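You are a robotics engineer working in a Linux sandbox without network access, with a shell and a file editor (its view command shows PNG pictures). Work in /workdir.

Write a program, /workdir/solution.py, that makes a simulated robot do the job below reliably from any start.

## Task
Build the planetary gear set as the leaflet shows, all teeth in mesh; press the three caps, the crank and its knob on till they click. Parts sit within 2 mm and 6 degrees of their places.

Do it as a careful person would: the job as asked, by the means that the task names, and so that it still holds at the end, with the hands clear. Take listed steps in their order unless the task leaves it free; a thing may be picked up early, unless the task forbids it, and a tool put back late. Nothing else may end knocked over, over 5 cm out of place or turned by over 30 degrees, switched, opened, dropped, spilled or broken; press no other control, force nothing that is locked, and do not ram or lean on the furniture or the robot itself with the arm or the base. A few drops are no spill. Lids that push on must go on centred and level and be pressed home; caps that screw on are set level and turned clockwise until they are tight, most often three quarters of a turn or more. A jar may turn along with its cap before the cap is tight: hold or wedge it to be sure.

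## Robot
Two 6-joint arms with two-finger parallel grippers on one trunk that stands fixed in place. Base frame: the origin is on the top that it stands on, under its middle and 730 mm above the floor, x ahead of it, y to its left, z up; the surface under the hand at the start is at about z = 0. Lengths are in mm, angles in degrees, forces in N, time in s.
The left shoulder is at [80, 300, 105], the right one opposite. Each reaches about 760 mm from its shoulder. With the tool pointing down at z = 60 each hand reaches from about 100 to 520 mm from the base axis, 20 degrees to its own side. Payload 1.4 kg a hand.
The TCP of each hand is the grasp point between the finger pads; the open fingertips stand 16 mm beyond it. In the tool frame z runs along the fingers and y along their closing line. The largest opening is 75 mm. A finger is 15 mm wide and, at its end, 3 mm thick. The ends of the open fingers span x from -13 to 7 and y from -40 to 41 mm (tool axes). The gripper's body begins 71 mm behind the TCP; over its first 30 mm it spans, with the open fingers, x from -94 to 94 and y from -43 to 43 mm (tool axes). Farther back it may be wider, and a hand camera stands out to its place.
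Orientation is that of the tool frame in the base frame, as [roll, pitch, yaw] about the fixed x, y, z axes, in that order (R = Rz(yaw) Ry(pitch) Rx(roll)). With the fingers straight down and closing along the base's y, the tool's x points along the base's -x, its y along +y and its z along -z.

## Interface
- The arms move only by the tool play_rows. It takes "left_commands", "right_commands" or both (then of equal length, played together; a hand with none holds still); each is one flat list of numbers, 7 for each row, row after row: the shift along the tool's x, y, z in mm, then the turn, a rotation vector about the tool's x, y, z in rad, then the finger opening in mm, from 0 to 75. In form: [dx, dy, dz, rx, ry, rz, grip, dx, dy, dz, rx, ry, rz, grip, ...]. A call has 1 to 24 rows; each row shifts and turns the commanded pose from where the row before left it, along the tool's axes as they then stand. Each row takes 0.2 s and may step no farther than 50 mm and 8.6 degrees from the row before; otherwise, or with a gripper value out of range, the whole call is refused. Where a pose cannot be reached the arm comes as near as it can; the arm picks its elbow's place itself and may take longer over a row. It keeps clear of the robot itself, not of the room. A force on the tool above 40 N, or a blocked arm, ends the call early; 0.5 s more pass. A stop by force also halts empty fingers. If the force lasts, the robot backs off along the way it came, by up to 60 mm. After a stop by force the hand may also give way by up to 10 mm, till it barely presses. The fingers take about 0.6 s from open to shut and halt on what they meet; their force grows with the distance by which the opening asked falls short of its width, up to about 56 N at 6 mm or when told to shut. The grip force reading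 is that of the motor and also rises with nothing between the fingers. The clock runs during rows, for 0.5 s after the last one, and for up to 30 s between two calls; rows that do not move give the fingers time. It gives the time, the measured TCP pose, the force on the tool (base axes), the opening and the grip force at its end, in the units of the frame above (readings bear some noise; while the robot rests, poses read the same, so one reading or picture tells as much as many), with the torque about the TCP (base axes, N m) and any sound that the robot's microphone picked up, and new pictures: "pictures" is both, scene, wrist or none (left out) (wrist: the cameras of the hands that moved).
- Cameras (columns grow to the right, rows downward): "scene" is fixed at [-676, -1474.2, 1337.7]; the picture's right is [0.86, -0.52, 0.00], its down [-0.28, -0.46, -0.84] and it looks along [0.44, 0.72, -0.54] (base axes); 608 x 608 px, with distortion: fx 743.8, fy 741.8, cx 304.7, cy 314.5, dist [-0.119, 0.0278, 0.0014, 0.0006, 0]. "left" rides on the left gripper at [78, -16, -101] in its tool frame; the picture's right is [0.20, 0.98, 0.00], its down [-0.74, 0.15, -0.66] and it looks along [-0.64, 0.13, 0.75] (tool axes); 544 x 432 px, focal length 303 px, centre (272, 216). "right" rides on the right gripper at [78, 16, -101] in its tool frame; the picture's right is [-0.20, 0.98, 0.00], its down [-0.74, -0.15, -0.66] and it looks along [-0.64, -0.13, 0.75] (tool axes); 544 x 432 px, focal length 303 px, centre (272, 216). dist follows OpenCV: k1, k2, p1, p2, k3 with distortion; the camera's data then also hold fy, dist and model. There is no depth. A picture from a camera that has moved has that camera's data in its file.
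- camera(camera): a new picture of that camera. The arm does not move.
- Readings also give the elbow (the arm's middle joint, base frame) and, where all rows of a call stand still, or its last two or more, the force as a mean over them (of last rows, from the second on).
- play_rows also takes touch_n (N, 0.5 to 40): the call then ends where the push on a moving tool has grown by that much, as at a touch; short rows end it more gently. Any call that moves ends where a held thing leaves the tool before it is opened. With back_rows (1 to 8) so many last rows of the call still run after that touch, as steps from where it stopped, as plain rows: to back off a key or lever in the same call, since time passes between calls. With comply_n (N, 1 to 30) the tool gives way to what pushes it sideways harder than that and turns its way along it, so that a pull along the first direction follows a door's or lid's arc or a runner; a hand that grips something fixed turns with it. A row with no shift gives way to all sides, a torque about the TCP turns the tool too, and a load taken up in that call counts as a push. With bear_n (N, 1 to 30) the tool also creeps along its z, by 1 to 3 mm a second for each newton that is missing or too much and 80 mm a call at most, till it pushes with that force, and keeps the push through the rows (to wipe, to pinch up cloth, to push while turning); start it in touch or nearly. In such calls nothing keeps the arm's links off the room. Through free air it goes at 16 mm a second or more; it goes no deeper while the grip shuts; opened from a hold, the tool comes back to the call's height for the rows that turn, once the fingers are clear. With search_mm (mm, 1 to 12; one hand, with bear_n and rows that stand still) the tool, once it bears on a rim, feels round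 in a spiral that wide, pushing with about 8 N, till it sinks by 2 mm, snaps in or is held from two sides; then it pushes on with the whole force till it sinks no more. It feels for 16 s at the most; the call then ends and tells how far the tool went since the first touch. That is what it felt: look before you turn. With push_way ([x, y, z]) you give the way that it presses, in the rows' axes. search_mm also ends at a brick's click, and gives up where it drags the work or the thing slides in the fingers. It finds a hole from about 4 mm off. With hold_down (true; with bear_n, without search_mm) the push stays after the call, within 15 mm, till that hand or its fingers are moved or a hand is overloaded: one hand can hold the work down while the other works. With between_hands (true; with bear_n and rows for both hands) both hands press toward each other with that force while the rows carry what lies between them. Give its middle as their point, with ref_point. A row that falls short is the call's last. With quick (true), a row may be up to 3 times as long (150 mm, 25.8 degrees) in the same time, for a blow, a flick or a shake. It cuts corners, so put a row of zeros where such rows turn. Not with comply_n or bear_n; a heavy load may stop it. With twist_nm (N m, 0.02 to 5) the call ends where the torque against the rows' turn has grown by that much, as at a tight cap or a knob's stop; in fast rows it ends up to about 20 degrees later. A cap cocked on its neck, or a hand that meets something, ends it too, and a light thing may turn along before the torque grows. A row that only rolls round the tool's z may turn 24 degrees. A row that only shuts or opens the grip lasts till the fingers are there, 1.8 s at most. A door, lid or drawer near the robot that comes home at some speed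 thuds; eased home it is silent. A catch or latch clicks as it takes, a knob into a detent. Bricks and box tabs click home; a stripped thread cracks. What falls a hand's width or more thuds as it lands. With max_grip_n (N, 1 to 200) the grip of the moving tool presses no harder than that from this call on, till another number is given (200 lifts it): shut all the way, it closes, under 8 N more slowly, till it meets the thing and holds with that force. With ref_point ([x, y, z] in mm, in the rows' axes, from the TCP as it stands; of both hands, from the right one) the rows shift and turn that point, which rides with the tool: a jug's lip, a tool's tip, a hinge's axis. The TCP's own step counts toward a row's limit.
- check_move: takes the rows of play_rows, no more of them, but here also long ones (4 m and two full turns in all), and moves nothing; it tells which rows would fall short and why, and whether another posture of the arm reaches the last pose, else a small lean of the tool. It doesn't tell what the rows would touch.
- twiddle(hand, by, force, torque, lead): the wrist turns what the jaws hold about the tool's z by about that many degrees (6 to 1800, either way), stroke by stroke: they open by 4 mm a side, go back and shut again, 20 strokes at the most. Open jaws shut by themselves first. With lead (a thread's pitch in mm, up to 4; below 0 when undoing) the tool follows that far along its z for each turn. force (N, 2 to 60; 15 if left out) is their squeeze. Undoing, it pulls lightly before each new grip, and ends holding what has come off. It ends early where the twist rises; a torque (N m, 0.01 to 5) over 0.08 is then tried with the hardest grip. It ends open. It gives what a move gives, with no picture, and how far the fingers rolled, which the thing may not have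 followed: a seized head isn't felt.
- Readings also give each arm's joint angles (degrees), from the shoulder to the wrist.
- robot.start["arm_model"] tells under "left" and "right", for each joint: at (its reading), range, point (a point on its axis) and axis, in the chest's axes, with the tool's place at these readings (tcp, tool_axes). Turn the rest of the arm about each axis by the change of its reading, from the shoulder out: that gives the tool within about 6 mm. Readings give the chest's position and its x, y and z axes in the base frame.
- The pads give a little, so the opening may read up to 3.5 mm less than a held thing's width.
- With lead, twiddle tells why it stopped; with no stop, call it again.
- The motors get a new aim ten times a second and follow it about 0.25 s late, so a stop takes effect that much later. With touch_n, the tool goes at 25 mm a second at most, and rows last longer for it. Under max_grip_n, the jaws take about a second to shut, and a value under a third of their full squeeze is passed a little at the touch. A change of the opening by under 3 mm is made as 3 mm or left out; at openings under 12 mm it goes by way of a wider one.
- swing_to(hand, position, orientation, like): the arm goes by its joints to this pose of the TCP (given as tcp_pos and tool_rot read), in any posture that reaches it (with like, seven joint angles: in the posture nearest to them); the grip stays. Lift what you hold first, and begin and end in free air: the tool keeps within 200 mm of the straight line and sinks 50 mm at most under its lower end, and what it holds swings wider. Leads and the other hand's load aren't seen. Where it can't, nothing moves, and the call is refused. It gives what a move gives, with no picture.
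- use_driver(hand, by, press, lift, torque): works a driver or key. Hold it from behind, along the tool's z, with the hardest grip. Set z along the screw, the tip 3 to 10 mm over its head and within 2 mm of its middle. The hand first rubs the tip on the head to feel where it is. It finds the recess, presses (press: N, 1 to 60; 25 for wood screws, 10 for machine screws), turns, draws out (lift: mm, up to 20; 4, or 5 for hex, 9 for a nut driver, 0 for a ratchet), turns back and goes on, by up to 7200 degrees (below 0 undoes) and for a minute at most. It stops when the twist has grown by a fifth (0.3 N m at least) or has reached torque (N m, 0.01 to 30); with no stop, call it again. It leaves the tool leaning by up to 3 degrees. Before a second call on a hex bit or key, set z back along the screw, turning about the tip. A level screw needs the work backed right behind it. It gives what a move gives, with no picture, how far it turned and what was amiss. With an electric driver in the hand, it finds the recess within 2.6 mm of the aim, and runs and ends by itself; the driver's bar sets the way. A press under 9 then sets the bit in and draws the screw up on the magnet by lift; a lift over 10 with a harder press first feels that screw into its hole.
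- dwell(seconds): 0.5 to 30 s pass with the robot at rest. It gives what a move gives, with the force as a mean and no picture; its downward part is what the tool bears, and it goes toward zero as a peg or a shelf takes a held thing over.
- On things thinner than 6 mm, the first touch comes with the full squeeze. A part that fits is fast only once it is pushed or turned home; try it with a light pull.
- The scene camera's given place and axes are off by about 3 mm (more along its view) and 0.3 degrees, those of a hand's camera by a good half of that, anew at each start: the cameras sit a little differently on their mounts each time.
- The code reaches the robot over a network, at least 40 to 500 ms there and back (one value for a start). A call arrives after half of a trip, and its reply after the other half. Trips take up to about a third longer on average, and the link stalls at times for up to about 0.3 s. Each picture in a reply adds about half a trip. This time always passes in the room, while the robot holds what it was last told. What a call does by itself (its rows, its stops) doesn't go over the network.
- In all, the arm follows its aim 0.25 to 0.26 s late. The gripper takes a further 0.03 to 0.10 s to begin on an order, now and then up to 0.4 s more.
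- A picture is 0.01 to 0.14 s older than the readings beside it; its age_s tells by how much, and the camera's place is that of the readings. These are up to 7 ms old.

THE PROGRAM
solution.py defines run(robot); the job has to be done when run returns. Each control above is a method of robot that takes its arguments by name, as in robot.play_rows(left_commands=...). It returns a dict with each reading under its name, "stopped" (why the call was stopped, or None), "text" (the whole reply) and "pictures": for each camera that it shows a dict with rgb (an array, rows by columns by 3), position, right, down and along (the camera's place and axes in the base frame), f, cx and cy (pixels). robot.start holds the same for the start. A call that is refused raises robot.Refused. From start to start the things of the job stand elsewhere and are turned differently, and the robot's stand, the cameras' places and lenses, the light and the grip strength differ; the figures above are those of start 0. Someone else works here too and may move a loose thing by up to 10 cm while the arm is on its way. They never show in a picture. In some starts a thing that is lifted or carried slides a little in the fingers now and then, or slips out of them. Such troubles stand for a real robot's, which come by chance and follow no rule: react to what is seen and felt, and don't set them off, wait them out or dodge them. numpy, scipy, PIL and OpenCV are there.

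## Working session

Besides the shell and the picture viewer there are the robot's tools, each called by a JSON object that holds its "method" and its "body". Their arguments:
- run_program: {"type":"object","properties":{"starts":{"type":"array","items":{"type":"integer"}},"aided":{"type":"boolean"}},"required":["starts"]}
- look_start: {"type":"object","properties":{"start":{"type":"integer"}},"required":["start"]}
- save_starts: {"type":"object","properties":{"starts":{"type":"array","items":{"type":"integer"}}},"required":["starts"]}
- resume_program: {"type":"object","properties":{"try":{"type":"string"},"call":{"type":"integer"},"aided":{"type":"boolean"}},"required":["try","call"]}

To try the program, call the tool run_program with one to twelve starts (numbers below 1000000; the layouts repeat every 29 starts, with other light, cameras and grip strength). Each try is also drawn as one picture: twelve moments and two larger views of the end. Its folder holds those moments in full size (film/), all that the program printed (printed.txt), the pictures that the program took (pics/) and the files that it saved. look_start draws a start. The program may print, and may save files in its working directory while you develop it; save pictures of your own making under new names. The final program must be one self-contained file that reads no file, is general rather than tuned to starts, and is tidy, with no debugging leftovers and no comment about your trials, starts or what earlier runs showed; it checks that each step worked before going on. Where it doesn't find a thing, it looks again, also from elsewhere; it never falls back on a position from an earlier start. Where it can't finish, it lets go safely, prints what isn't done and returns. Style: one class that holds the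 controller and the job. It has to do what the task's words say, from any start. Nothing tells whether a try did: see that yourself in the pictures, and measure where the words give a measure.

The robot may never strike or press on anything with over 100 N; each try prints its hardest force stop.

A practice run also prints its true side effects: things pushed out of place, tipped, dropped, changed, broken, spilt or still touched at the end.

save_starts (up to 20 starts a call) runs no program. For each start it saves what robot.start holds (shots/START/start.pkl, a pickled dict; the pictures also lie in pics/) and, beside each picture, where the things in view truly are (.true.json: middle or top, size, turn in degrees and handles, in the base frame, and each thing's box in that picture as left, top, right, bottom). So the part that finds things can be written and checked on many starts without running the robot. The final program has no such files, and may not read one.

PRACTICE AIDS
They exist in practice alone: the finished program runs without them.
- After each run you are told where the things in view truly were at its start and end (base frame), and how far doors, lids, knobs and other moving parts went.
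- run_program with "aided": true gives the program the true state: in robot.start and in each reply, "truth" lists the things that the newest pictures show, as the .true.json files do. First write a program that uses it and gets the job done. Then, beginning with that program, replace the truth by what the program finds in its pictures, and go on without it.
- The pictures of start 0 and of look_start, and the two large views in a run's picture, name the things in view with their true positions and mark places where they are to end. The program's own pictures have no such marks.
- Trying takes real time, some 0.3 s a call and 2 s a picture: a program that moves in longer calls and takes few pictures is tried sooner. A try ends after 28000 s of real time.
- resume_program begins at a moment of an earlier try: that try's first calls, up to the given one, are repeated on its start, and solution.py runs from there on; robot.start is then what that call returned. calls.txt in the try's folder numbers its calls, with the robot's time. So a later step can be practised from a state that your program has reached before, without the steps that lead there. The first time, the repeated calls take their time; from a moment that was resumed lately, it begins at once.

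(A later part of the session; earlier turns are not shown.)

View /workdir/runs/002_start1/pics/000_scene.png

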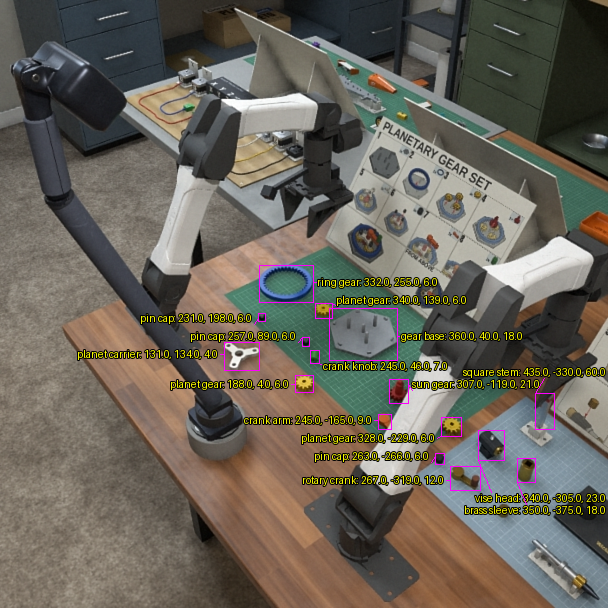

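```bash
cd /workdir; cat > tab.py <<'E'
import json,pickle,sys,glob,os
import numpy as np
for s in sorted(int(x) for x in os.listdir('shots')):
    d=pickle.load(open(f'shots/{s}/start.pkl','rb'))
    t=json.load(open(f'shots/{s}/pics/000_scene.true.json'))['things']
    p=d['pictures']['scene']
    print('---',s,'scene',p['position'],p['f'],p['rgb'].shape,'L',d['left_tcp_pos'],'R',d['right_tcp_pos'], 'f',d['pictures']['left']['f'],d['pictures']['right']['f'], d['pictures']['left']['rgb'].shape, 'dist' in d['pictures']['left'], d['chest position'])
    for x in t:
        print('   ',x['name'],x['centre'],x['size'],x['yaw'],x['tilt'],x['foot_top_z'],'box' in x, {k:v for k,v in x.items() if k not in('name','centre','size','yaw','tilt','foot_top_z','box')} or '') if x['name'] in ('gear base','ring gear','planet gear','sun gear','planet carrier','pin cap','crank arm','crank knob') else None
    print('    others:',[x['name'] for x in t if x['name'] not in ('gear base','ring gear','planet gear','sun gear','planet carrier','pin cap','crank arm','crank knob')])
E
python3 tab.py
```

```text
--- 0 scene [ -676.  -1474.2  1337.7] 743.8 (608, 608, 3) L [397.7, 297.0, 114.1] R [398.3, -296.6, 120.6] f 302.6 302.6 (432, 544, 3) False [0.1, 0.0, 105.1]
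    gear base [166.0, 110.0, 18.0] [121.0, 140.0, 36.0] -43.0 0 [0.0, 36.0] True 
    ring gear [448.0, 400.0, 6.0] [112.0, 112.0, 11.0] 81.0 0 [0.0, 11.0] True 
    planet gear [404.0, 248.0, 6.0] [34.0, 34.0, 12.0] -71.0 0 [0.0, 12.0] True 
    planet gear [464.0, 277.0, 6.0] [34.0, 34.0, 12.0] -161.0 0 [0.0, 12.0] True 
    sun gear [507.0, -82.0, 21.0] [34.0, 34.0, 41.0] 120.0 0 [0.0, 41.0] True 
    planet carrier [257.0, 332.0, 4.0] [70.0, 62.0, 8.0] -72.0 0 [0.0, 8.0] True 
    pin cap [430.0, 191.0, 6.0] [14.0, 14.0, 12.0] -122.0 0 [0.0, 12.0] False 
    pin cap [351.0, 293.0, 6.0] [14.0, 14.0, 12.0] -155.0 0 [0.0, 12.0] False 
    crank arm [399.0, -36.0, 9.0] [56.0, 20.0, 18.0] 104.0 0 [0.0, 18.0] True 
    crank knob [382.0, 175.0, 7.0] [15.0, 15.0, 20.0] -12.0 90 [0.0, 15.0] True 
    others: ['brass sleeve', 'square stem', 'vise head', 'knurled nut', 'rotary crank', 'vise pedestal']
--- 1 scene [-360.2 -709.5  992. ] 732.1 (608, 608, 3) L [397.4, 297.0, 108.7] R [398.7, -296.7, 118.5] f 302.6 302.6 (432, 544, 3) False [0.0, -0.2, 105.1]
    gear base [360.0, 40.0, 18.0] [121.0, 140.0, 36.0] -90.0 0 [0.0, 36.0] True 
    ring gear [332.0, 255.0, 6.0] [112.0, 112.0, 11.0] -102.0 0 [0.0, 11.0] True 
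    planet gear [328.0, -229.0, 6.0] [34.0, 34.0, 12.0] 12.0 0 [0.0, 12.0] True 
    planet gear [340.0, 139.0, 6.0] [34.0, 34.0, 12.0] 7.0 0 [0.0, 12.0] True 
    planet gear [188.0, 4.0, 6.0] [34.0, 34.0, 12.0] -13.0 0 [0.0, 12.0] True 
    sun gear [307.0, -119.0, 21.0] [34.0, 34.0, 41.0] -71.0 0 [0.0, 41.0] True 
    planet carrier [131.0, 134.0, 4.0] [70.0, 62.0, 8.0] 128.0 0 [0.0, 8.0] True 
    pin cap [257.0, 89.0, 6.0] [14.0, 14.0, 12.0] 140.0 0 [0.0, 12.0] True 
    pin cap [231.0, 198.0, 6.0] [14.0, 14.0, 12.0] -76.0 0 [0.0, 12.0] True 
    pin cap [263.0, -266.0, 6.0] [14.0, 14.0, 12.0] -4.0 0 [0.0, 12.0] True 
    crank arm [245.0, -165.0, 9.0] [56.0, 20.0, 18.0] -93.0 0 [0.0, 18.0] True 
    crank knob [245.0, 46.0, 7.0] [15.0, 15.0, 20.0] -134.0 90 [0.0, 15.0] True 
    others: ['square stem', 'vise head', 'brass sleeve', 'rotary crank']
--- 2 scene [  69.2   64.  1071.5] 580.7 (608, 608, 3) L [396.5, 297.2, 113.9] R [398.2, -297.3, 120.5] f 302.6 302.6 (432, 544, 3) False [-0.1, 0.0, 105.1]
    gear base [347.0, 20.0, 18.0] [121.0, 140.0, 36.0] -78.0 0 [0.0, 36.0] True 
    ring gear [286.0, 312.0, 6.0] [112.0, 112.0, 11.0] 173.0 0 [0.0, 11.0] True 
    planet gear [242.0, -140.0, 6.0] [34.0, 34.0, 12.0] 16.0 0 [0.0, 12.0] True 
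    planet gear [198.0, -224.0, 6.0] [34.0, 34.0, 12.0] 141.0 0 [0.0, 12.0] True 
    planet gear [466.0, -20.0, 6.0] [34.0, 34.0, 12.0] 94.0 0 [0.0, 12.0] True 
    sun gear [217.0, -26.0, 21.0] [34.0, 34.0, 41.0] -22.0 0 [0.0, 41.0] True 
    planet carrier [128.0, 89.0, 4.0] [70.0, 62.0, 8.0] -49.0 0 [0.0, 8.0] True 
    pin cap [392.0, 188.0, 6.0] [14.0, 14.0, 12.0] -83.0 0 [0.0, 12.0] True 
    pin cap [374.0, -168.0, 6.0] [14.0, 14.0, 12.0] -97.0 0 [0.0, 12.0] True 
    pin cap [447.0, -265.0, 6.0] [14.0, 14.0, 12.0] 141.0 0 [0.0, 12.0] True 
    crank arm [217.0, 76.0, 9.0] [56.0, 20.0, 18.0] 88.0 0 [0.0, 18.0] True 
    crank knob [373.0, -257.0, 7.0] [15.0, 15.0, 20.0] -93.0 90 [0.0, 15.0] True 
    others: ['square stem', 'vise head', 'brass sleeve', 'rotary crank']
--- 3 scene [  73.7 -112.5  906.2] 664.0 (608, 608, 3) L [397.2, 297.0, 113.4] R [398.1, -297.5, 120.7] f 302.6 302.6 (432, 544, 3) False [-0.1, 0.1, 105.1]
    gear base [401.0, 70.0, 18.0] [121.0, 140.0, 36.0] -81.0 0 [0.0, 36.0] True 
    ring gear [433.0, 229.0, 6.0] [112.0, 112.0, 11.0] -87.0 0 [0.0, 11.0] True 
    planet gear [333.0, -41.0, 6.0] [34.0, 34.0, 12.0] -138.0 0 [0.0, 12.0] True 
    planet gear [398.0, -196.0, 6.0] [34.0, 34.0, 12.0] 162.0 0 [0.0, 12.0] True 
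    planet gear [335.0, -111.0, 6.0] [34.0, 34.0, 12.0] -157.0 0 [0.0, 12.0] True 
    sun gear [185.0, -93.0, 21.0] [34.0, 34.0, 41.0] 114.0 0 [0.0, 41.0] True 
    planet carrier [418.0, -69.0, 4.0] [70.0, 62.0, 8.0] 126.0 0 [0.0, 8.0] True 
    pin cap [295.0, -214.0, 6.0] [14.0, 14.0, 12.0] -144.0 0 [0.0, 12.0] True 
    pin cap [476.0, -154.0, 6.0] [14.0, 14.0, 12.0] -86.0 0 [0.0, 12.0] True 
    pin cap [390.0, -142.0, 6.0] [14.0, 14.0, 12.0] 164.0 0 [0.0, 12.0] True 
    crank arm [258.0, -121.0, 9.0] [56.0, 20.0, 18.0] 113.0 0 [0.0, 18.0] True 
    crank knob [277.0, 123.0, 7.0] [15.0, 15.0, 20.0] 152.0 90 [0.0, 15.0] True 
    others: ['vise head', 'square stem', 'brass sleeve', 'rotary crank']
--- 4 scene [-247.3 -428.8  823.3] 663.2 (608, 608, 3) L [397.7, 297.3, 113.3] R [397.9, -297.1, 120.3] f 302.6 302.6 (432, 544, 3) False [-0.1, -0.0, 104.9]
    gear base [398.0, 31.0, 18.0] [121.0, 140.0, 36.0] -86.0 0 [0.0, 36.0] True 
    ring gear [426.0, 194.0, 6.0] [112.0, 112.0, 11.0] -173.0 0 [0.0, 11.0] True 
    planet gear [187.0, 105.0, 6.0] [34.0, 34.0, 12.0] 34.0 0 [0.0, 12.0] True 
    planet gear [110.0, -22.0, 6.0] [34.0, 34.0, 12.0] 169.0 0 [0.0, 12.0] True 
    planet gear [548.0, -210.0, 6.0] [34.0, 34.0, 12.0] 17.0 0 [0.0, 12.0] False 
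    planet carrier [541.0, 325.0, 4.0] [70.0, 62.0, 8.0] -23.0 0 [0.0, 8.0] True 
    pin cap [514.0, -69.0, 6.0] [14.0, 14.0, 12.0] -117.0 0 [0.0, 12.0] True 
    pin cap [280.0, 37.0, 6.0] [14.0, 14.0, 12.0] 134.0 0 [0.0, 12.0] True 
    pin cap [218.0, -22.0, 6.0] [14.0, 14.0, 12.0] 146.0 0 [0.0, 12.0] True 
    crank arm [299.0, -135.0, 9.0] [56.0, 20.0, 18.0] 124.0 0 [0.0, 18.0] True 
    crank knob [454.0, -63.0, 7.0] [15.0, 15.0, 20.0] -57.0 90 [0.0, 15.0] True 
    others: ['vise head', 'square stem', 'brass sleeve', 'rotary crank', 'knurled nut']
--- 5 scene [ 51.8  17.1 961.9] 640.2 (608, 608, 3) L [397.9, 296.7, 104.2] R [398.2, -297.1, 118.4] f 302.6 302.6 (432, 544, 3) False [0.1, 0.0, 105.0]
    gear base [418.0, -31.0, 18.0] [121.0, 140.0, 36.0] -88.0 0 [0.0, 36.0] True 
    ring gear [394.0, 264.0, 6.0] [112.0, 112.0, 11.0] 102.0 0 [0.0, 11.0] True 
    planet gear [235.0, -182.0, 6.0] [34.0, 34.0, 12.0] -57.0 0 [0.0, 12.0] True 
    planet gear [294.0, -58.0, 6.0] [34.0, 34.0, 12.0] 73.0 0 [0.0, 12.0] True 
    planet gear [432.0, -145.0, 6.0] [34.0, 34.0, 12.0] 83.0 0 [0.0, 12.0] True 
    sun gear [219.0, -28.0, 21.0] [34.0, 34.0, 41.0] 64.0 0 [0.0, 41.0] True 
    planet carrier [266.0, 203.0, 4.0] [70.0, 62.0, 8.0] -172.0 0 [0.0, 8.0] True 
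    pin cap [252.0, 116.0, 6.0] [14.0, 14.0, 12.0] -22.0 0 [0.0, 12.0] True 
    pin cap [290.0, 30.0, 6.0] [14.0, 14.0, 12.0] 121.0 0 [0.0, 12.0] True 
    pin cap [494.0, 110.0, 6.0] [14.0, 14.0, 12.0] -37.0 0 [0.0, 12.0] True 
    crank arm [152.0, -23.0, 9.0] [56.0, 20.0, 18.0] 80.0 0 [0.0, 18.0] True 
    crank knob [324.0, -253.0, 7.0] [15.0, 15.0, 20.0] 119.0 90 [0.0, 15.0] True 
    others: ['vise head', 'rotary crank', 'brass sleeve', 'knurled nut']
--- 6 scene [-295.6 -567.1 1147.1] 743.8 (608, 608, 3) L [396.5, 297.5, 114.1] R [397.4, -296.8, 121.2] f 302.6 302.6 (432, 544, 3) False [0.1, -0.2, 105.1]
    gear base [371.0, -63.0, 18.0] [121.0, 140.0, 36.0] -113.0 0 [0.0, 36.0] True 
    ring gear [402.0, 214.0, 6.0] [112.0, 112.0, 11.0] -128.0 0 [0.0, 11.0] True 
    planet gear [120.0, -80.0, 6.0] [34.0, 34.0, 12.0] 90.0 0 [0.0, 12.0] True 
    planet gear [236.0, 4.0, 6.0] [34.0, 34.0, 12.0] -141.0 0 [0.0, 12.0] True 
    planet gear [175.0, -166.0, 6.0] [34.0, 34.0, 12.0] -62.0 0 [0.0, 12.0] True 
    sun gear [419.0, -212.0, 21.0] [34.0, 34.0, 41.0] 151.0 0 [0.0, 41.0] False 
    planet carrier [153.0, 47.0, 4.0] [70.0, 62.0, 8.0] 93.0 0 [0.0, 8.0] True 
    pin cap [271.0, 142.0, 6.0] [14.0, 14.0, 12.0] 180.0 0 [0.0, 12.0] True 
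    pin cap [352.0, -227.0, 6.0] [14.0, 14.0, 12.0] -158.0 0 [0.0, 12.0] False 
    pin cap [397.0, 73.0, 6.0] [14.0, 14.0, 12.0] -18.0 0 [0.0, 12.0] True 
    crank arm [387.0, -320.0, 9.0] [56.0, 20.0, 18.0] -106.0 0 [0.0, 18.0] True 
    crank knob [251.0, -57.0, 7.0] [15.0, 15.0, 20.0] 134.0 90 [0.0, 15.0] True 
    others: ['square stem', 'vise head', 'brass sleeve', 'rotary crank']
--- 7 scene [-292.3  884.4 1432. ] 743.8 (608, 608, 3) L [398.5, 296.7, 124.1] R [398.4, -296.8, 126.2] f 302.6 302.6 (432, 544, 3) False [-0.0, 0.1, 105.1]
    gear base [421.0, 206.0, 18.0] [121.0, 140.0, 36.0] 1.0 0 [0.0, 36.0] True 
    ring gear [140.0, 46.0, 6.0] [112.0, 112.0, 11.0] 82.0 0 [0.0, 11.0] True 
    planet gear [381.0, -53.0, 6.0] [34.0, 34.0, 12.0] -88.0 0 [0.0, 12.0] True 
    planet gear [315.0, -227.0, 6.0] [34.0, 34.0, 12.0] -170.0 0 [0.0, 12.0] True 
    planet gear [501.0, -264.0, 6.0] [34.0, 34.0, 12.0] 4.0 0 [0.0, 12.0] True 
    sun gear [281.0, -31.0, 21.0] [34.0, 34.0, 41.0] 178.0 0 [0.0, 41.0] True 
    planet carrier [239.0, 266.0, 4.0] [70.0, 62.0, 8.0] 114.0 0 [0.0, 8.0] True 
    pin cap [424.0, -76.0, 6.0] [14.0, 14.0, 12.0] -95.0 0 [0.0, 12.0] True 
    pin cap [359.0, -253.0, 6.0] [14.0, 14.0, 12.0] 12.0 0 [0.0, 12.0] True 
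    crank arm [222.0, -269.0, 9.0] [56.0, 20.0, 18.0] -153.0 0 [0.0, 18.0] True 
    crank knob [239.0, -136.0, 7.0] [15.0, 15.0, 20.0] 89.0 90 [0.0, 15.0] True 
    others: ['square stem', 'vise head', 'brass sleeve', 'rotary crank', 'knurled nut']
--- 8 scene [-77.4 400.2 809.2] 553.3 (608, 608, 3) L [395.1, 297.3, 114.2] R [397.7, -297.0, 121.1] f 302.6 302.6 (432, 544, 3) False [0.0, -0.1, 105.0]
    gear base [359.0, 4.0, 18.0] [121.0, 140.0, 36.0] -55.0 0 [0.0, 36.0] True 
    ring gear [414.0, 217.0, 6.0] [112.0, 112.0, 11.0] -78.0 0 [0.0, 11.0] True 
    planet gear [220.0, -86.0, 6.0] [34.0, 34.0, 12.0] 85.0 0 [0.0, 12.0] True 
    planet gear [199.0, -152.0, 6.0] [34.0, 34.0, 12.0] 70.0 0 [0.0, 12.0] True 
    planet gear [201.0, -246.0, 6.0] [34.0, 34.0, 12.0] 156.0 0 [0.0, 12.0] True 
    sun gear [318.0, -273.0, 21.0] [34.0, 34.0, 41.0] 174.0 0 [0.0, 41.0] True 
    planet carrier [200.0, 71.0, 4.0] [70.0, 62.0, 8.0] 21.0 0 [0.0, 8.0] True 
    pin cap [373.0, 126.0, 6.0] [14.0, 14.0, 12.0] -177.0 0 [0.0, 12.0] True 
    pin cap [303.0, 161.0, 6.0] [14.0, 14.0, 12.0] 141.0 0 [0.0, 12.0] True 
    pin cap [475.0, -57.0, 6.0] [14.0, 14.0, 12.0] -177.0 0 [0.0, 12.0] True 
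    crank arm [321.0, -176.0, 9.0] [56.0, 20.0, 18.0] 36.0 0 [0.0, 18.0] True 
    crank knob [236.0, -33.0, 7.0] [15.0, 15.0, 20.0] -125.0 90 [0.0, 15.0] True 
    others: ['square stem', 'vise head', 'brass sleeve', 'rotary crank']
--- 9 scene [-328.1  594.8 1082.8] 743.8 (608, 608, 3) L [397.1, 296.6, 125.1] R [399.0, -297.4, 128.0] f 302.6 302.6 (432, 544, 3) False [-0.1, 0.0, 104.9]
    gear base [375.0, -14.0, 18.0] [121.0, 140.0, 36.0] -89.0 0 [0.0, 36.0] True 
    ring gear [351.0, 212.0, 6.0] [112.0, 112.0, 11.0] -169.0 0 [0.0, 11.0] True 
    planet gear [144.0, 3.0, 6.0] [34.0, 34.0, 12.0] 125.0 0 [0.0, 12.0] True 
    planet gear [266.0, -37.0, 6.0] [34.0, 34.0, 12.0] 85.0 0 [0.0, 12.0] True 
    planet gear [450.0, -194.0, 6.0] [34.0, 34.0, 12.0] 168.0 0 [0.0, 12.0] True 
    sun gear [177.0, -163.0, 21.0] [34.0, 34.0, 41.0] 131.0 0 [0.0, 41.0] True 
    planet carrier [127.0, 146.0, 4.0] [70.0, 62.0, 8.0] -95.0 0 [0.0, 8.0] True 
    pin cap [142.0, -72.0, 6.0] [14.0, 14.0, 12.0] 87.0 0 [0.0, 12.0] True 
    pin cap [439.0, 80.0, 6.0] [14.0, 14.0, 12.0] 98.0 0 [0.0, 12.0] True 
    pin cap [374.0, -228.0, 6.0] [14.0, 14.0, 12.0] -165.0 0 [0.0, 12.0] True 
    crank arm [263.0, -130.0, 9.0] [56.0, 20.0, 18.0] 27.0 0 [0.0, 18.0] True 
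    crank knob [252.0, 100.0, 7.0] [15.0, 15.0, 20.0] 142.0 90 [0.0, 15.0] True 
    others: ['square stem', 'vise head', 'brass sleeve', 'rotary crank']
--- 10 scene [-168.2  222.7 1305.5] 743.8 (608, 608, 3) L [397.3, 298.3, 103.2] R [398.1, -296.8, 120.2] f 302.6 302.6 (432, 544, 3) False [0.0, -0.0, 105.2]
    gear base [360.0, -10.0, 18.0] [121.0, 140.0, 36.0] -90.0 0 [0.0, 36.0] True 
    ring gear [388.0, 148.0, 6.0] [112.0, 112.0, 11.0] 30.0 0 [0.0, 11.0] True 
    planet gear [383.0, -157.0, 6.0] [34.0, 34.0, 12.0] -53.0 0 [0.0, 12.0] True 
    planet gear [298.0, -212.0, 6.0] [34.0, 34.0, 12.0] 169.0 0 [0.0, 12.0] True 
    planet gear [341.0, -283.0, 6.0] [34.0, 34.0, 12.0] -6.0 0 [0.0, 12.0] True 
    sun gear [162.0, 11.0, 21.0] [34.0, 34.0, 41.0] -9.0 0 [0.0, 41.0] True 
    planet carrier [139.0, 174.0, 4.0] [70.0, 62.0, 8.0] -79.0 0 [0.0, 8.0] True 
    pin cap [252.0, -151.0, 6.0] [14.0, 14.0, 12.0] 15.0 0 [0.0, 12.0] True 
    pin cap [456.0, -104.0, 6.0] [14.0, 14.0, 12.0] 4.0 0 [0.0, 12.0] True 
    pin cap [232.0, -87.0, 6.0] [14.0, 14.0, 12.0] 134.0 0 [0.0, 12.0] True 
    crank arm [223.0, -213.0, 9.0] [56.0, 20.0, 18.0] -79.0 0 [0.0, 18.0] True 
    crank knob [418.0, -264.0, 7.0] [15.0, 15.0, 20.0] 146.0 90 [0.0, 15.0] True 
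    others: ['square stem', 'vise head', 'brass sleeve', 'rotary crank']
--- 11 scene [-123.6 -428.6  848.6] 618.3 (608, 608, 3) L [397.2, 297.3, 111.7] R [398.1, -297.4, 119.0] f 302.6 302.6 (432, 544, 3) False [0.0, -0.0, 104.9]
    gear base [415.0, 144.0, 18.0] [121.0, 140.0, 36.0] -93.0 0 [0.0, 36.0] True 
    ring gear [407.0, 323.0, 6.0] [112.0, 112.0, 11.0] -136.0 0 [0.0, 11.0] True 
    planet gear [198.0, -10.0, 6.0] [34.0, 34.0, 12.0] 156.0 0 [0.0, 12.0] True 
    planet gear [113.0, -13.0, 6.0] [34.0, 34.0, 12.0] 165.0 0 [0.0, 12.0] True 
    planet gear [408.0, -25.0, 6.0] [34.0, 34.0, 12.0] 15.0 0 [0.0, 12.0] True 
    sun gear [346.0, -13.0, 21.0] [34.0, 34.0, 41.0] 48.0 0 [0.0, 41.0] True 
    planet carrier [278.0, 188.0, 4.0] [70.0, 62.0, 8.0] -88.0 0 [0.0, 8.0] True 
    pin cap [184.0, 244.0, 6.0] [14.0, 14.0, 12.0] 10.0 0 [0.0, 12.0] True 
    pin cap [456.0, 49.0, 6.0] [14.0, 14.0, 12.0] 113.0 0 [0.0, 12.0] True 
    pin cap [298.0, 304.0, 6.0] [14.0, 14.0, 12.0] 51.0 0 [0.0, 12.0] True 
    crank arm [205.0, 72.0, 9.0] [56.0, 20.0, 18.0] -104.0 0 [0.0, 18.0] True 
    crank knob [494.0, 25.0, 7.0] [15.0, 15.0, 20.0] 162.0 90 [0.0, 15.0] True 
    others: ['brass sleeve', 'vise head', 'knurled nut', 'vise pedestal']
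--- 12 scene [  63.9  -20.9 1032.8] 653.7 (608, 608, 3) L [397.4, 296.8, 113.8] R [398.0, -297.2, 120.9] f 302.6 302.6 (432, 544, 3) False [0.0, 0.1, 105.1]
    gear base [433.0, 59.0, 18.0] [121.0, 140.0, 36.0] -175.0 0 [0.0, 36.0] True 
    ring gear [455.0, 258.0, 6.0] [112.0, 112.0, 11.0] -86.0 0 [0.0, 11.0] True 
    planet gear [364.0, -127.0, 6.0] [34.0, 34.0, 12.0] 46.0 0 [0.0, 12.0] True 
    planet gear [299.0, -191.0, 6.0] [34.0, 34.0, 12.0] -139.0 0 [0.0, 12.0] True 
    planet gear [284.0, -58.0, 6.0] [34.0, 34.0, 12.0] -140.0 0 [0.0, 12.0] True 
    sun gear [591.0, -230.0, 21.0] [34.0, 34.0, 41.0] -56.0 0 [0.0, 41.0] True 
    planet carrier [289.0, 201.0, 4.0] [70.0, 62.0, 8.0] -28.0 0 [0.0, 8.0] True 
    pin cap [492.0, -91.0, 6.0] [14.0, 14.0, 12.0] -10.0 0 [0.0, 12.0] True 
    pin cap [158.0, -33.0, 6.0] [14.0, 14.0, 12.0] -139.0 0 [0.0, 12.0] True 
    pin cap [233.0, 121.0, 6.0] [14.0, 14.0, 12.0] 143.0 0 [0.0, 12.0] True 
    crank arm [528.0, -223.0, 9.0] [56.0, 20.0, 18.0] -98.0 0 [0.0, 18.0] True 
    crank knob [446.0, -218.0, 7.0] [15.0, 15.0, 20.0] 5.0 90 [0.0, 15.0] True 
    others: ['vise head', 'square stem', 'brass sleeve', 'rotary crank']
--- 13 scene [-209.9 -319.2  831.2] 604.2 (608, 608, 3) L [396.6, 297.2, 113.1] R [398.4, -297.2, 120.3] f 302.6 302.6 (432, 544, 3) False [0.1, 0.1, 104.9]
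    gear base [399.0, 256.0, 18.0] [121.0, 140.0, 36.0] 174.0 0 [0.0, 36.0] True 
    ring gear [422.0, 420.0, 6.0] [112.0, 112.0, 11.0] -107.0 0 [0.0, 11.0] True 
    planet gear [377.0, 23.0, 6.0] [34.0, 34.0, 12.0] -128.0 0 [0.0, 12.0] True 
    planet gear [225.0, -5.0, 6.0] [34.0, 34.0, 12.0] -155.0 0 [0.0, 12.0] True 
    planet gear [248.0, 156.0, 6.0] [34.0, 34.0, 12.0] 118.0 0 [0.0, 12.0] True 
    sun gear [283.0, 94.0, 21.0] [34.0, 34.0, 41.0] 114.0 0 [0.0, 41.0] True 
    pin cap [202.0, 191.0, 6.0] [14.0, 14.0, 12.0] -89.0 0 [0.0, 12.0] True 
    pin cap [218.0, 288.0, 6.0] [14.0, 14.0, 12.0] -142.0 0 [0.0, 12.0] True 
    crank arm [150.0, 267.0, 9.0] [56.0, 20.0, 18.0] -77.0 0 [0.0, 18.0] True 
    crank knob [497.0, 143.0, 7.0] [15.0, 15.0, 20.0] 27.0 90 [0.0, 15.0] True 
    others: ['vise pedestal', 'jaw shaft', 'brass sleeve', 'knurled nut', 'square stem', 'vise head']
--- 14 scene [-202.9 -883.4 1370. ] 743.8 (608, 608, 3) L [397.2, 296.9, 112.6] R [398.1, -297.3, 119.3] f 302.6 302.6 (432, 544, 3) False [-0.1, 0.1, 105.3]
    gear base [347.0, 12.0, 18.0] [121.0, 140.0, 36.0] -101.0 0 [0.0, 36.0] True 
    ring gear [400.0, 164.0, 6.0] [112.0, 112.0, 11.0] 86.0 0 [0.0, 11.0] True 
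    planet gear [109.0, -50.0, 6.0] [34.0, 34.0, 12.0] 68.0 0 [0.0, 12.0] True 
    planet gear [370.0, -227.0, 6.0] [34.0, 34.0, 12.0] -54.0 0 [0.0, 12.0] True 
    planet gear [399.0, -134.0, 6.0] [34.0, 34.0, 12.0] 51.0 0 [0.0, 12.0] False 
    sun gear [221.0, -55.0, 21.0] [34.0, 34.0, 41.0] -10.0 0 [0.0, 41.0] True 
    planet carrier [262.0, 239.0, 4.0] [70.0, 62.0, 8.0] 56.0 0 [0.0, 8.0] True 
    pin cap [224.0, 112.0, 6.0] [14.0, 14.0, 12.0] -164.0 0 [0.0, 12.0] True 
    pin cap [181.0, 260.0, 6.0] [14.0, 14.0, 12.0] -31.0 0 [0.0, 12.0] True 
    pin cap [352.0, 283.0, 6.0] [14.0, 14.0, 12.0] 22.0 0 [0.0, 12.0] True 
    crank arm [214.0, -139.0, 9.0] [56.0, 20.0, 18.0] 109.0 0 [0.0, 18.0] True 
    others: ['square stem', 'vise head', 'brass sleeve', 'rotary crank', 'knurled nut']
```

```bash
cd /workdir; mkdir -p v; python3 -c "
import cv2,numpy as np
ims=[cv2.resize(cv2.imread(f'shots/{s}/pics/000_scene.png'),(608,608)) for s in range(15)]
for k in range(2):
    a=ims[1+k*6:7+k*6]
    cv2.imwrite(f'v/sc{k}.png',np.vstack([np.hstack(a[:3]),np.hstack(a[3:])]))
"
```

```text
(no output)
```

View /workdir/v/sc0.png

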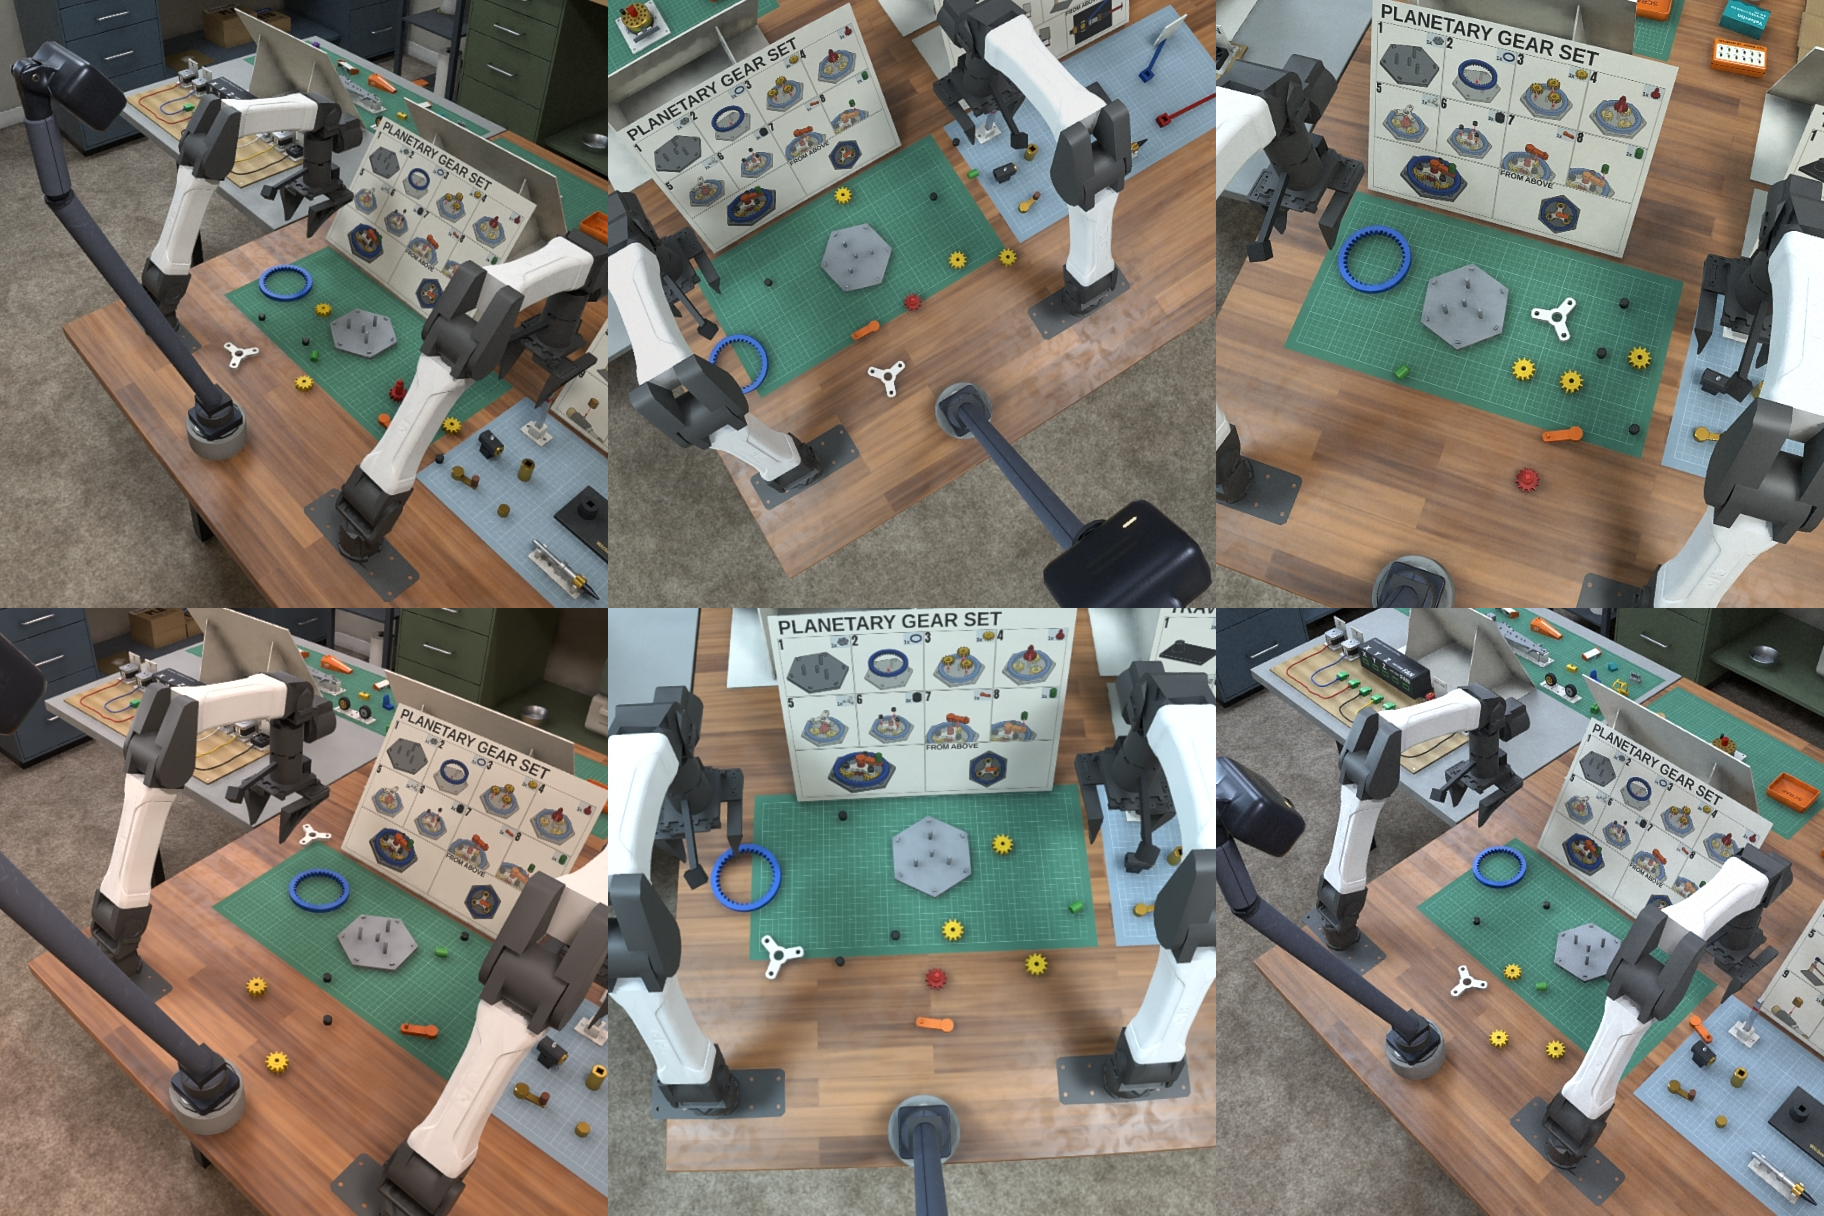

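{"method": "save_starts", "body": {"starts": [15,16,17,18,19,20,21,22,23,24,25,26,27,28]}}

```text
shots/15: start.pkl, pics/000_scene.true.json, pics/000_right.true.json, pics/000_left.true.json
shots/16: start.pkl, pics/000_scene.true.json, pics/000_right.true.json, pics/000_left.true.json
shots/17: start.pkl, pics/000_scene.true.json, pics/000_right.true.json, pics/000_left.true.json
shots/18: start.pkl, pics/000_scene.true.json, pics/000_right.true.json, pics/000_left.true.json
shots/19: start.pkl, pics/000_scene.true.json, pics/000_right.true.json, pics/000_left.true.json
shots/20: start.pkl, pics/000_scene.true.json, pics/000_right.true.json, pics/000_left.true.json
shots/21: start.pkl, pics/000_scene.true.json, pics/000_right.true.json, pics/000_left.true.json
shots/22: start.pkl, pics/000_scene.true.json, pics/000_right.true.json, pics/000_left.true.json
shots/23: start.pkl, pics/000_scene.true.json, pics/000_right.true.json, pics/000_left.true.json
shots/24: start.pkl, pics/000_scene.true.json, pics/000_right.true.json, pics/000_left.true.json
shots/25: start.pkl, pics/000_scene.true.json, pics/000_right.true.json, pics/000_left.true.json
shots/26: start.pkl, pics/000_scene.true.json, pics/000_right.true.json, pics/000_left.true.json
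shots/27: start.pkl, pics/000_scene.true.json, pics/000_right.true.json, pics/000_left.true.json
shots/28: start.pkl, pics/000_scene.true.json, pics/000_right.true.json, pics/000_left.true.json
```

```bash
cd /workdir; cat > tab.py <<'E'
import json,pickle,sys,glob,os
import numpy as np
N={'gear base':'B','ring gear':'R','planet gear':'P','sun gear':'S','planet carrier':'C','pin cap':'c','crank arm':'K','crank knob':'k'}
for s in sorted(int(x) for x in os.listdir('shots')):
    if s<15: continue
    d=pickle.load(open(f'shots/{s}/start.pkl','rb'))
    t=json.load(open(f'shots/{s}/pics/000_scene.true.json'))['things']
    print(s,' '.join(f"{N[x['name']]}({x['centre'][0]:.0f},{x['centre'][1]:.0f}"+(f",{x['yaw']:.0f}" if N[x['name']] in 'Bk' else '')+(f" T{x['tilt']}" if x['tilt'] and N[x['name']]!='k' or (N[x['name']]=='k' and x['tilt']!=90) else '')+")" for x in t if x['name'] in N))
E
python3 tab.py; python3 -c "
import cv2,numpy as np
ims=[cv2.imread(f'shots/{s}/pics/000_scene.png') for s in (7,12,13,17,21,26)]
cv2.imwrite(f'v/sc1.png',np.vstack([np.hstack(ims[:3]),np.hstack(ims[3:])]))
"
```

```text
15 B(455,123,-90) R(446,420) P(271,-43) P(297,99) S(589,-125) C(303,313) c(210,-49) c(421,316) c(245,157) K(303,156) k(345,70,111)
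16 B(385,112,-93) R(449,331) P(393,-130) P(172,48) P(189,202) S(401,-11) C(319,321) c(303,401) c(271,7) c(236,118) K(344,-7) k(358,237,54)
17 B(446,44,-81) R(445,251) P(572,-220) P(296,-183) P(346,-118) S(256,-20) C(265,211) c(327,31) c(377,-253) c(156,197) K(434,-220) k(205,-13,-41)
18 B(378,-29,-2) R(473,120) P(335,-152) P(396,-249) P(185,-75) S(394,-170) C(355,148) c(514,-130) c(233,222) c(246,9) K(595,-300) k(345,-263,-99)
19 B(434,130,17) R(468,335) P(504,-71) P(395,-127) P(280,1) S(213,-80) C(185,109) c(357,398) c(342,446) c(267,85) K(348,285) k(295,161,-160)
20 B(211,-10,104) R(480,431) P(384,8) P(459,-55) P(330,163) S(395,83) C(292,432) c(485,92) c(294,-125) c(402,189) K(204,234) k(445,128,-170)
21 B(342,140,-77) R(449,314) P(484,-25) P(157,-67) P(351,-100) S(339,-181) C(298,328) c(386,-27) c(309,-50) c(323,269) K(490,-181) k(288,-5,-39)
22 B(365,6,-94) R(425,249) P(334,-265) P(146,-143) P(504,12) S(231,36) C(286,184) c(416,110) c(513,122) K(235,-48) k(413,-163,-60)
23 B(437,33,157) R(440,240) P(304,-100) P(460,-196) P(272,29) S(270,-33) C(265,194) c(323,-4) c(321,67) c(218,12) K(342,-223) k(329,121,77)
24 B(416,-50,158) R(421,189) P(362,-177) P(376,83) P(482,-259) S(199,-178) C(306,120) c(231,186) c(216,-240) c(301,-181) K(378,-280) k(214,110,-59)
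25 B(389,21,0) R(406,187) P(437,-267) P(175,-214) S(280,-158) C(159,32) c(367,-239) c(235,195) c(196,166) K(436,-155) k(296,-266,20)
26 B(391,128,-74) R(458,309) P(248,120) P(350,-31) P(434,-112) S(360,-136) C(241,222) c(513,127) c(288,-46) c(410,8) K(232,40) k(165,64,-151)
27 B(400,147,-178) R(367,353) P(391,26) P(275,25) P(447,-74) S(504,83) C(249,216) c(144,24) c(510,180) K(197,68) k(213,-46,42)
28 B(389,11,-87) R(456,167) P(327,-146) P(252,-234) P(232,168) S(152,-47) C(305,264) c(507,38) c(214,-44) c(379,-222) K(490,-132) k(344,151,162)
```

View /workdir/v/sc1.png

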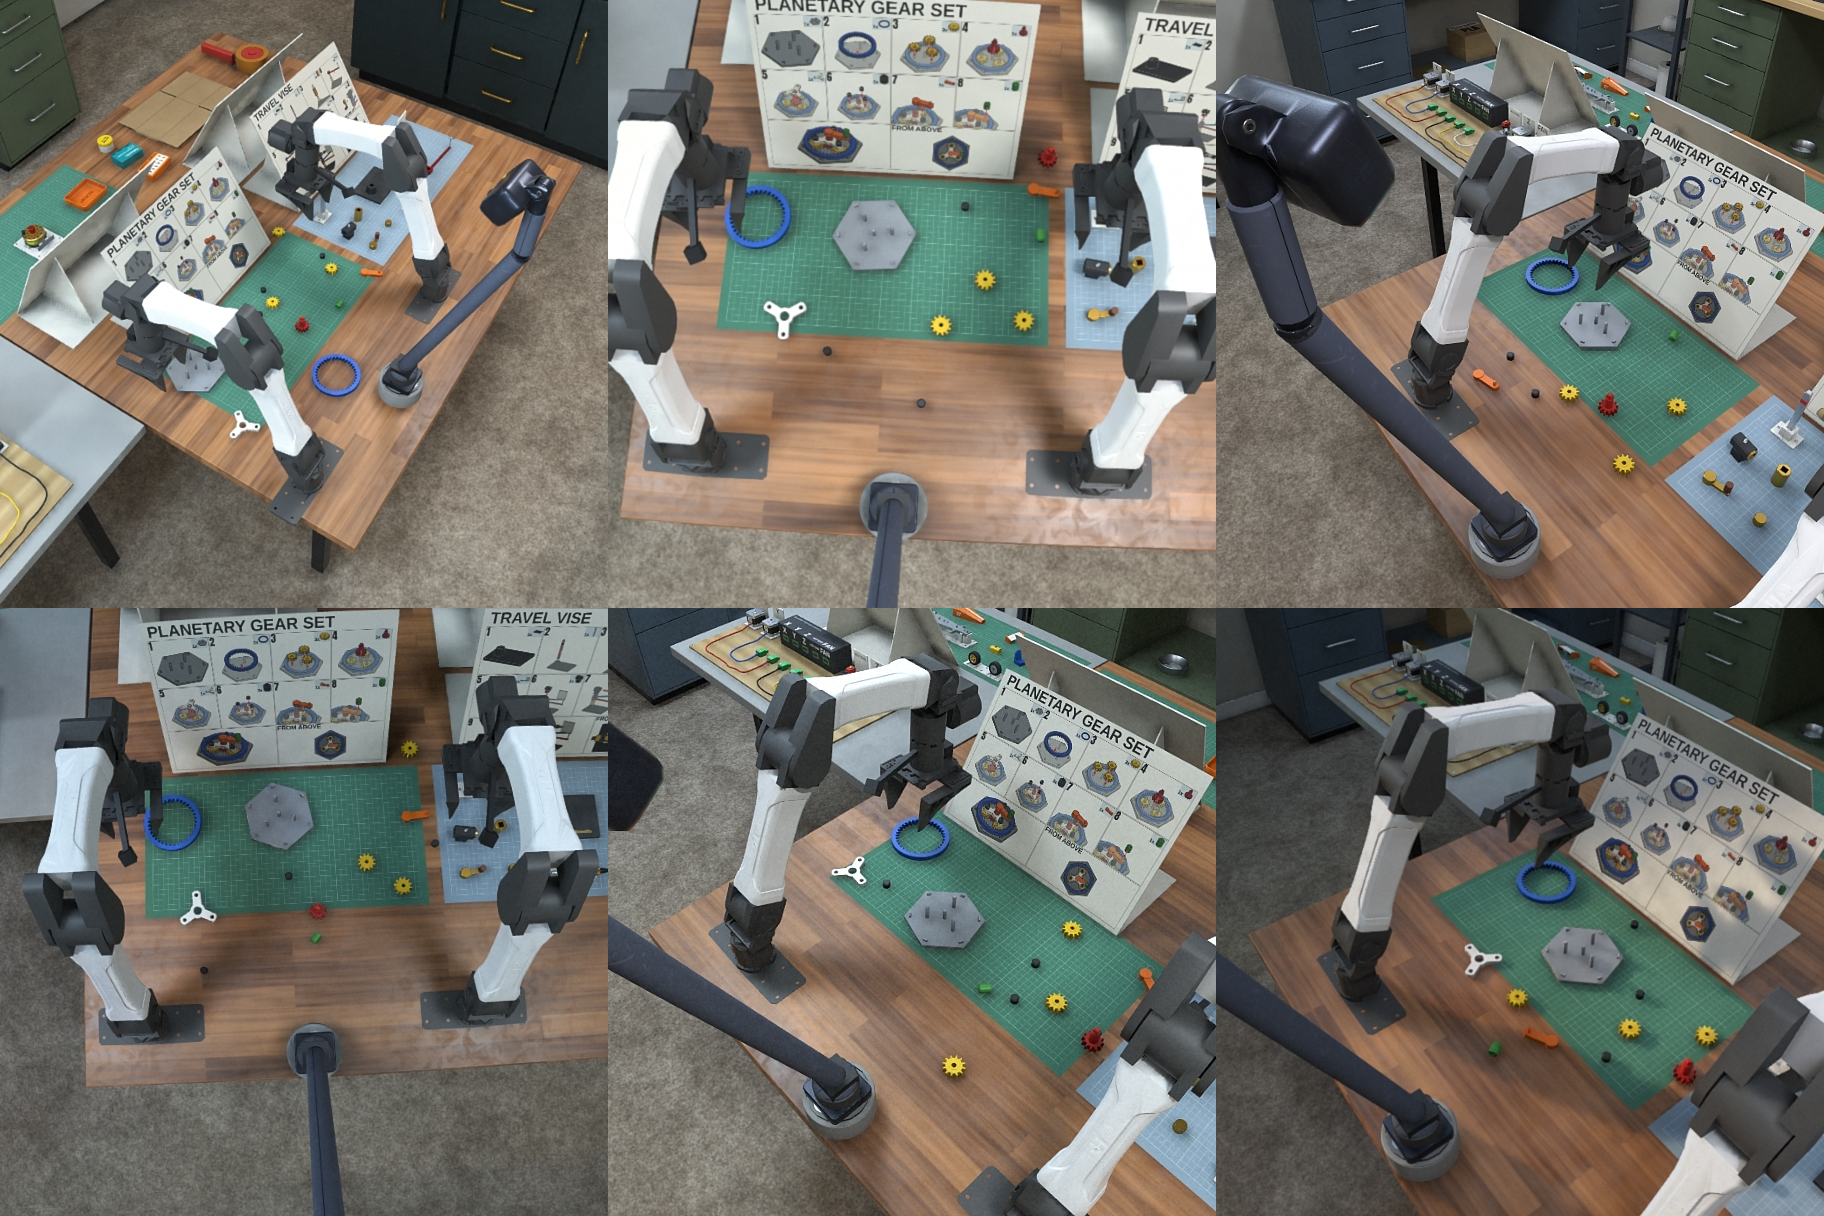

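```bash
cd /workdir; cat > lib0.py <<'E'
import numpy as np, cv2, pickle
from scipy.spatial.transform import Rotation as Rot
def rpy(a): return Rot.from_euler('xyz',a,degrees=True).as_matrix()
def rv(v): return Rot.from_rotvec(v).as_matrix()
def Rz(d): return rv([0,0,np.radians(d)])
def Ry(d): return rv([0,np.radians(d),0])
def Rx(d): return rv([np.radians(d),0,0])
DOWN=np.diag([-1.,1,-1])
class B:
    def __init__(s,robot):
        s.r=robot; s.last=robot.start; s.cmd={}; s.g={}; s.log=[]
        for h in('left','right'):
            s.cmd[h]=s.pose(h); s.g[h]=s.last[h+'_opening']
            s.g[h]=min(75,s.g[h])
    def pose(s,h): return np.array(s.last[h+'_tcp_pos'],float),rpy(s.last[h+'_tool_rot'])
    def rows(s,h,p,R,g=None,step=40,ang=7,n=1):
        p0,R0=s.cmd[h]; p=np.array(p,float)
        w=Rot.from_matrix(R0.T@R).as_rotvec()
        n=max(n,int(np.ceil(np.linalg.norm(p-p0)/step)),int(np.ceil(np.degrees(np.linalg.norm(w))/ang)))
        if g is not None: s.g[h]=g
        out=[]
        for i in range(n):
            Ri=R0@rv(w*i/n)
            out.append(list(Ri.T@(p-p0)/n)+list(w/n)+[s.g[h]])
        s.cmd[h]=(p,R)
        return out
    def play(s,h,rows,**k):
        pic=k.pop('pictures',None)
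        while rows:
            a,rows=rows[:24],rows[24:]
            kk=dict(k)
            if pic and not rows: kk['pictures']=pic
            s.last=s.r.play_rows(**{h+'_commands':[float(x) for r in a for x in r]},**kk)
            if s.last['stopped']: break
        return s.last
    def go(s,h,p,R,g=None,step=40,n=1,hold=0,tag='',**k):
        rows=s.rows(h,p,R,g,step,n=n)+[[0]*6+[s.g[h]]]*hold
        s.play(h,rows,**k); s.show(h,tag)
        s.log.append(dict(h=h,cmd=s.cmd[h],rep=s.last,tag=tag))
        return s.last
    def show(s,h,tag=''):
        p,R=s.pose(h); pc,Rc=s.cmd[h]; L=s.last
        print(tag,h,'t',L['clock'],'p',p,'e',np.round(p-pc,1),'er',np.round(np.degrees(Rot.from_matrix(R@Rc.T).as_rotvec()),1),'F',L[h+'_wrist_force'],'o',L[h+'_opening'],L[h+'_grip_force'],'q',L[h+'_joint angles'],L['stopped'] or '')
    def save(s,n='log.pkl'): pickle.dump(s.log,open(n,'wb'))
E
cat > e1.py <<'E'
def run(robot):
    import os; print(os.getcwd(), os.listdir('.'), os.path.exists('/workdir/lib0.py'))
    b=B(robot); h='left'
    p,R=b.cmd[h]
    for i in range(2): b.go(h,p,R,tag='zero')
    print(b.last['text']); print(b.last.keys())
    b.go(h,p+[0,0,60],R,tag='up')
    for y in (170,60,-50):
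        for x,z,t in ((420,200,25),(400,110,20)):
            b.go(h,[x,y,z],Ry(-t)@DOWN,pictures='wrist',tag='leaf',hold=1)
        b.go(h,[400,y,200],Ry(-20)@DOWN)
    # base, from above and from the side
    for z,t in ((120,0),(70,0),(55,0)):
        b.go(h,[360,40,z],DOWN,pictures='wrist',tag='base',hold=1)
    print(b.last['text']); print(b.last.get('truth'))
    b.go(h,[300,40,100],Ry(20)@DOWN,pictures='wrist',tag='base',hold=1)
    for nm,x,y in (('ring',332,255),('carrier',131,134),('cap',257,89),('knob',245,46),('planet',188,4)):
        b.go(h,[x,y,110],Rz(-30)@DOWN)
        b.go(h,[x,y,40],Rz(-30)@DOWN,pictures='wrist',tag=nm,hold=1)
        b.go(h,[x,y,110],Rz(-30)@DOWN)
    b.go(h,[300,300,150],DOWN)
    h='right'
    for nm,x,y,z in (('sun',307,-119,55),('crank',245,-165,45)):
        b.go(h,[x,y,130],Rz(30)@DOWN)
        b.go(h,[x,y,z],Rz(30)@DOWN,pictures='wrist',tag=nm,hold=1)
        b.go(h,[x,y,130],Rz(30)@DOWN)
    b.save()
E
cat lib0.py e1.py > solution.py
```

```text
(no output)
```

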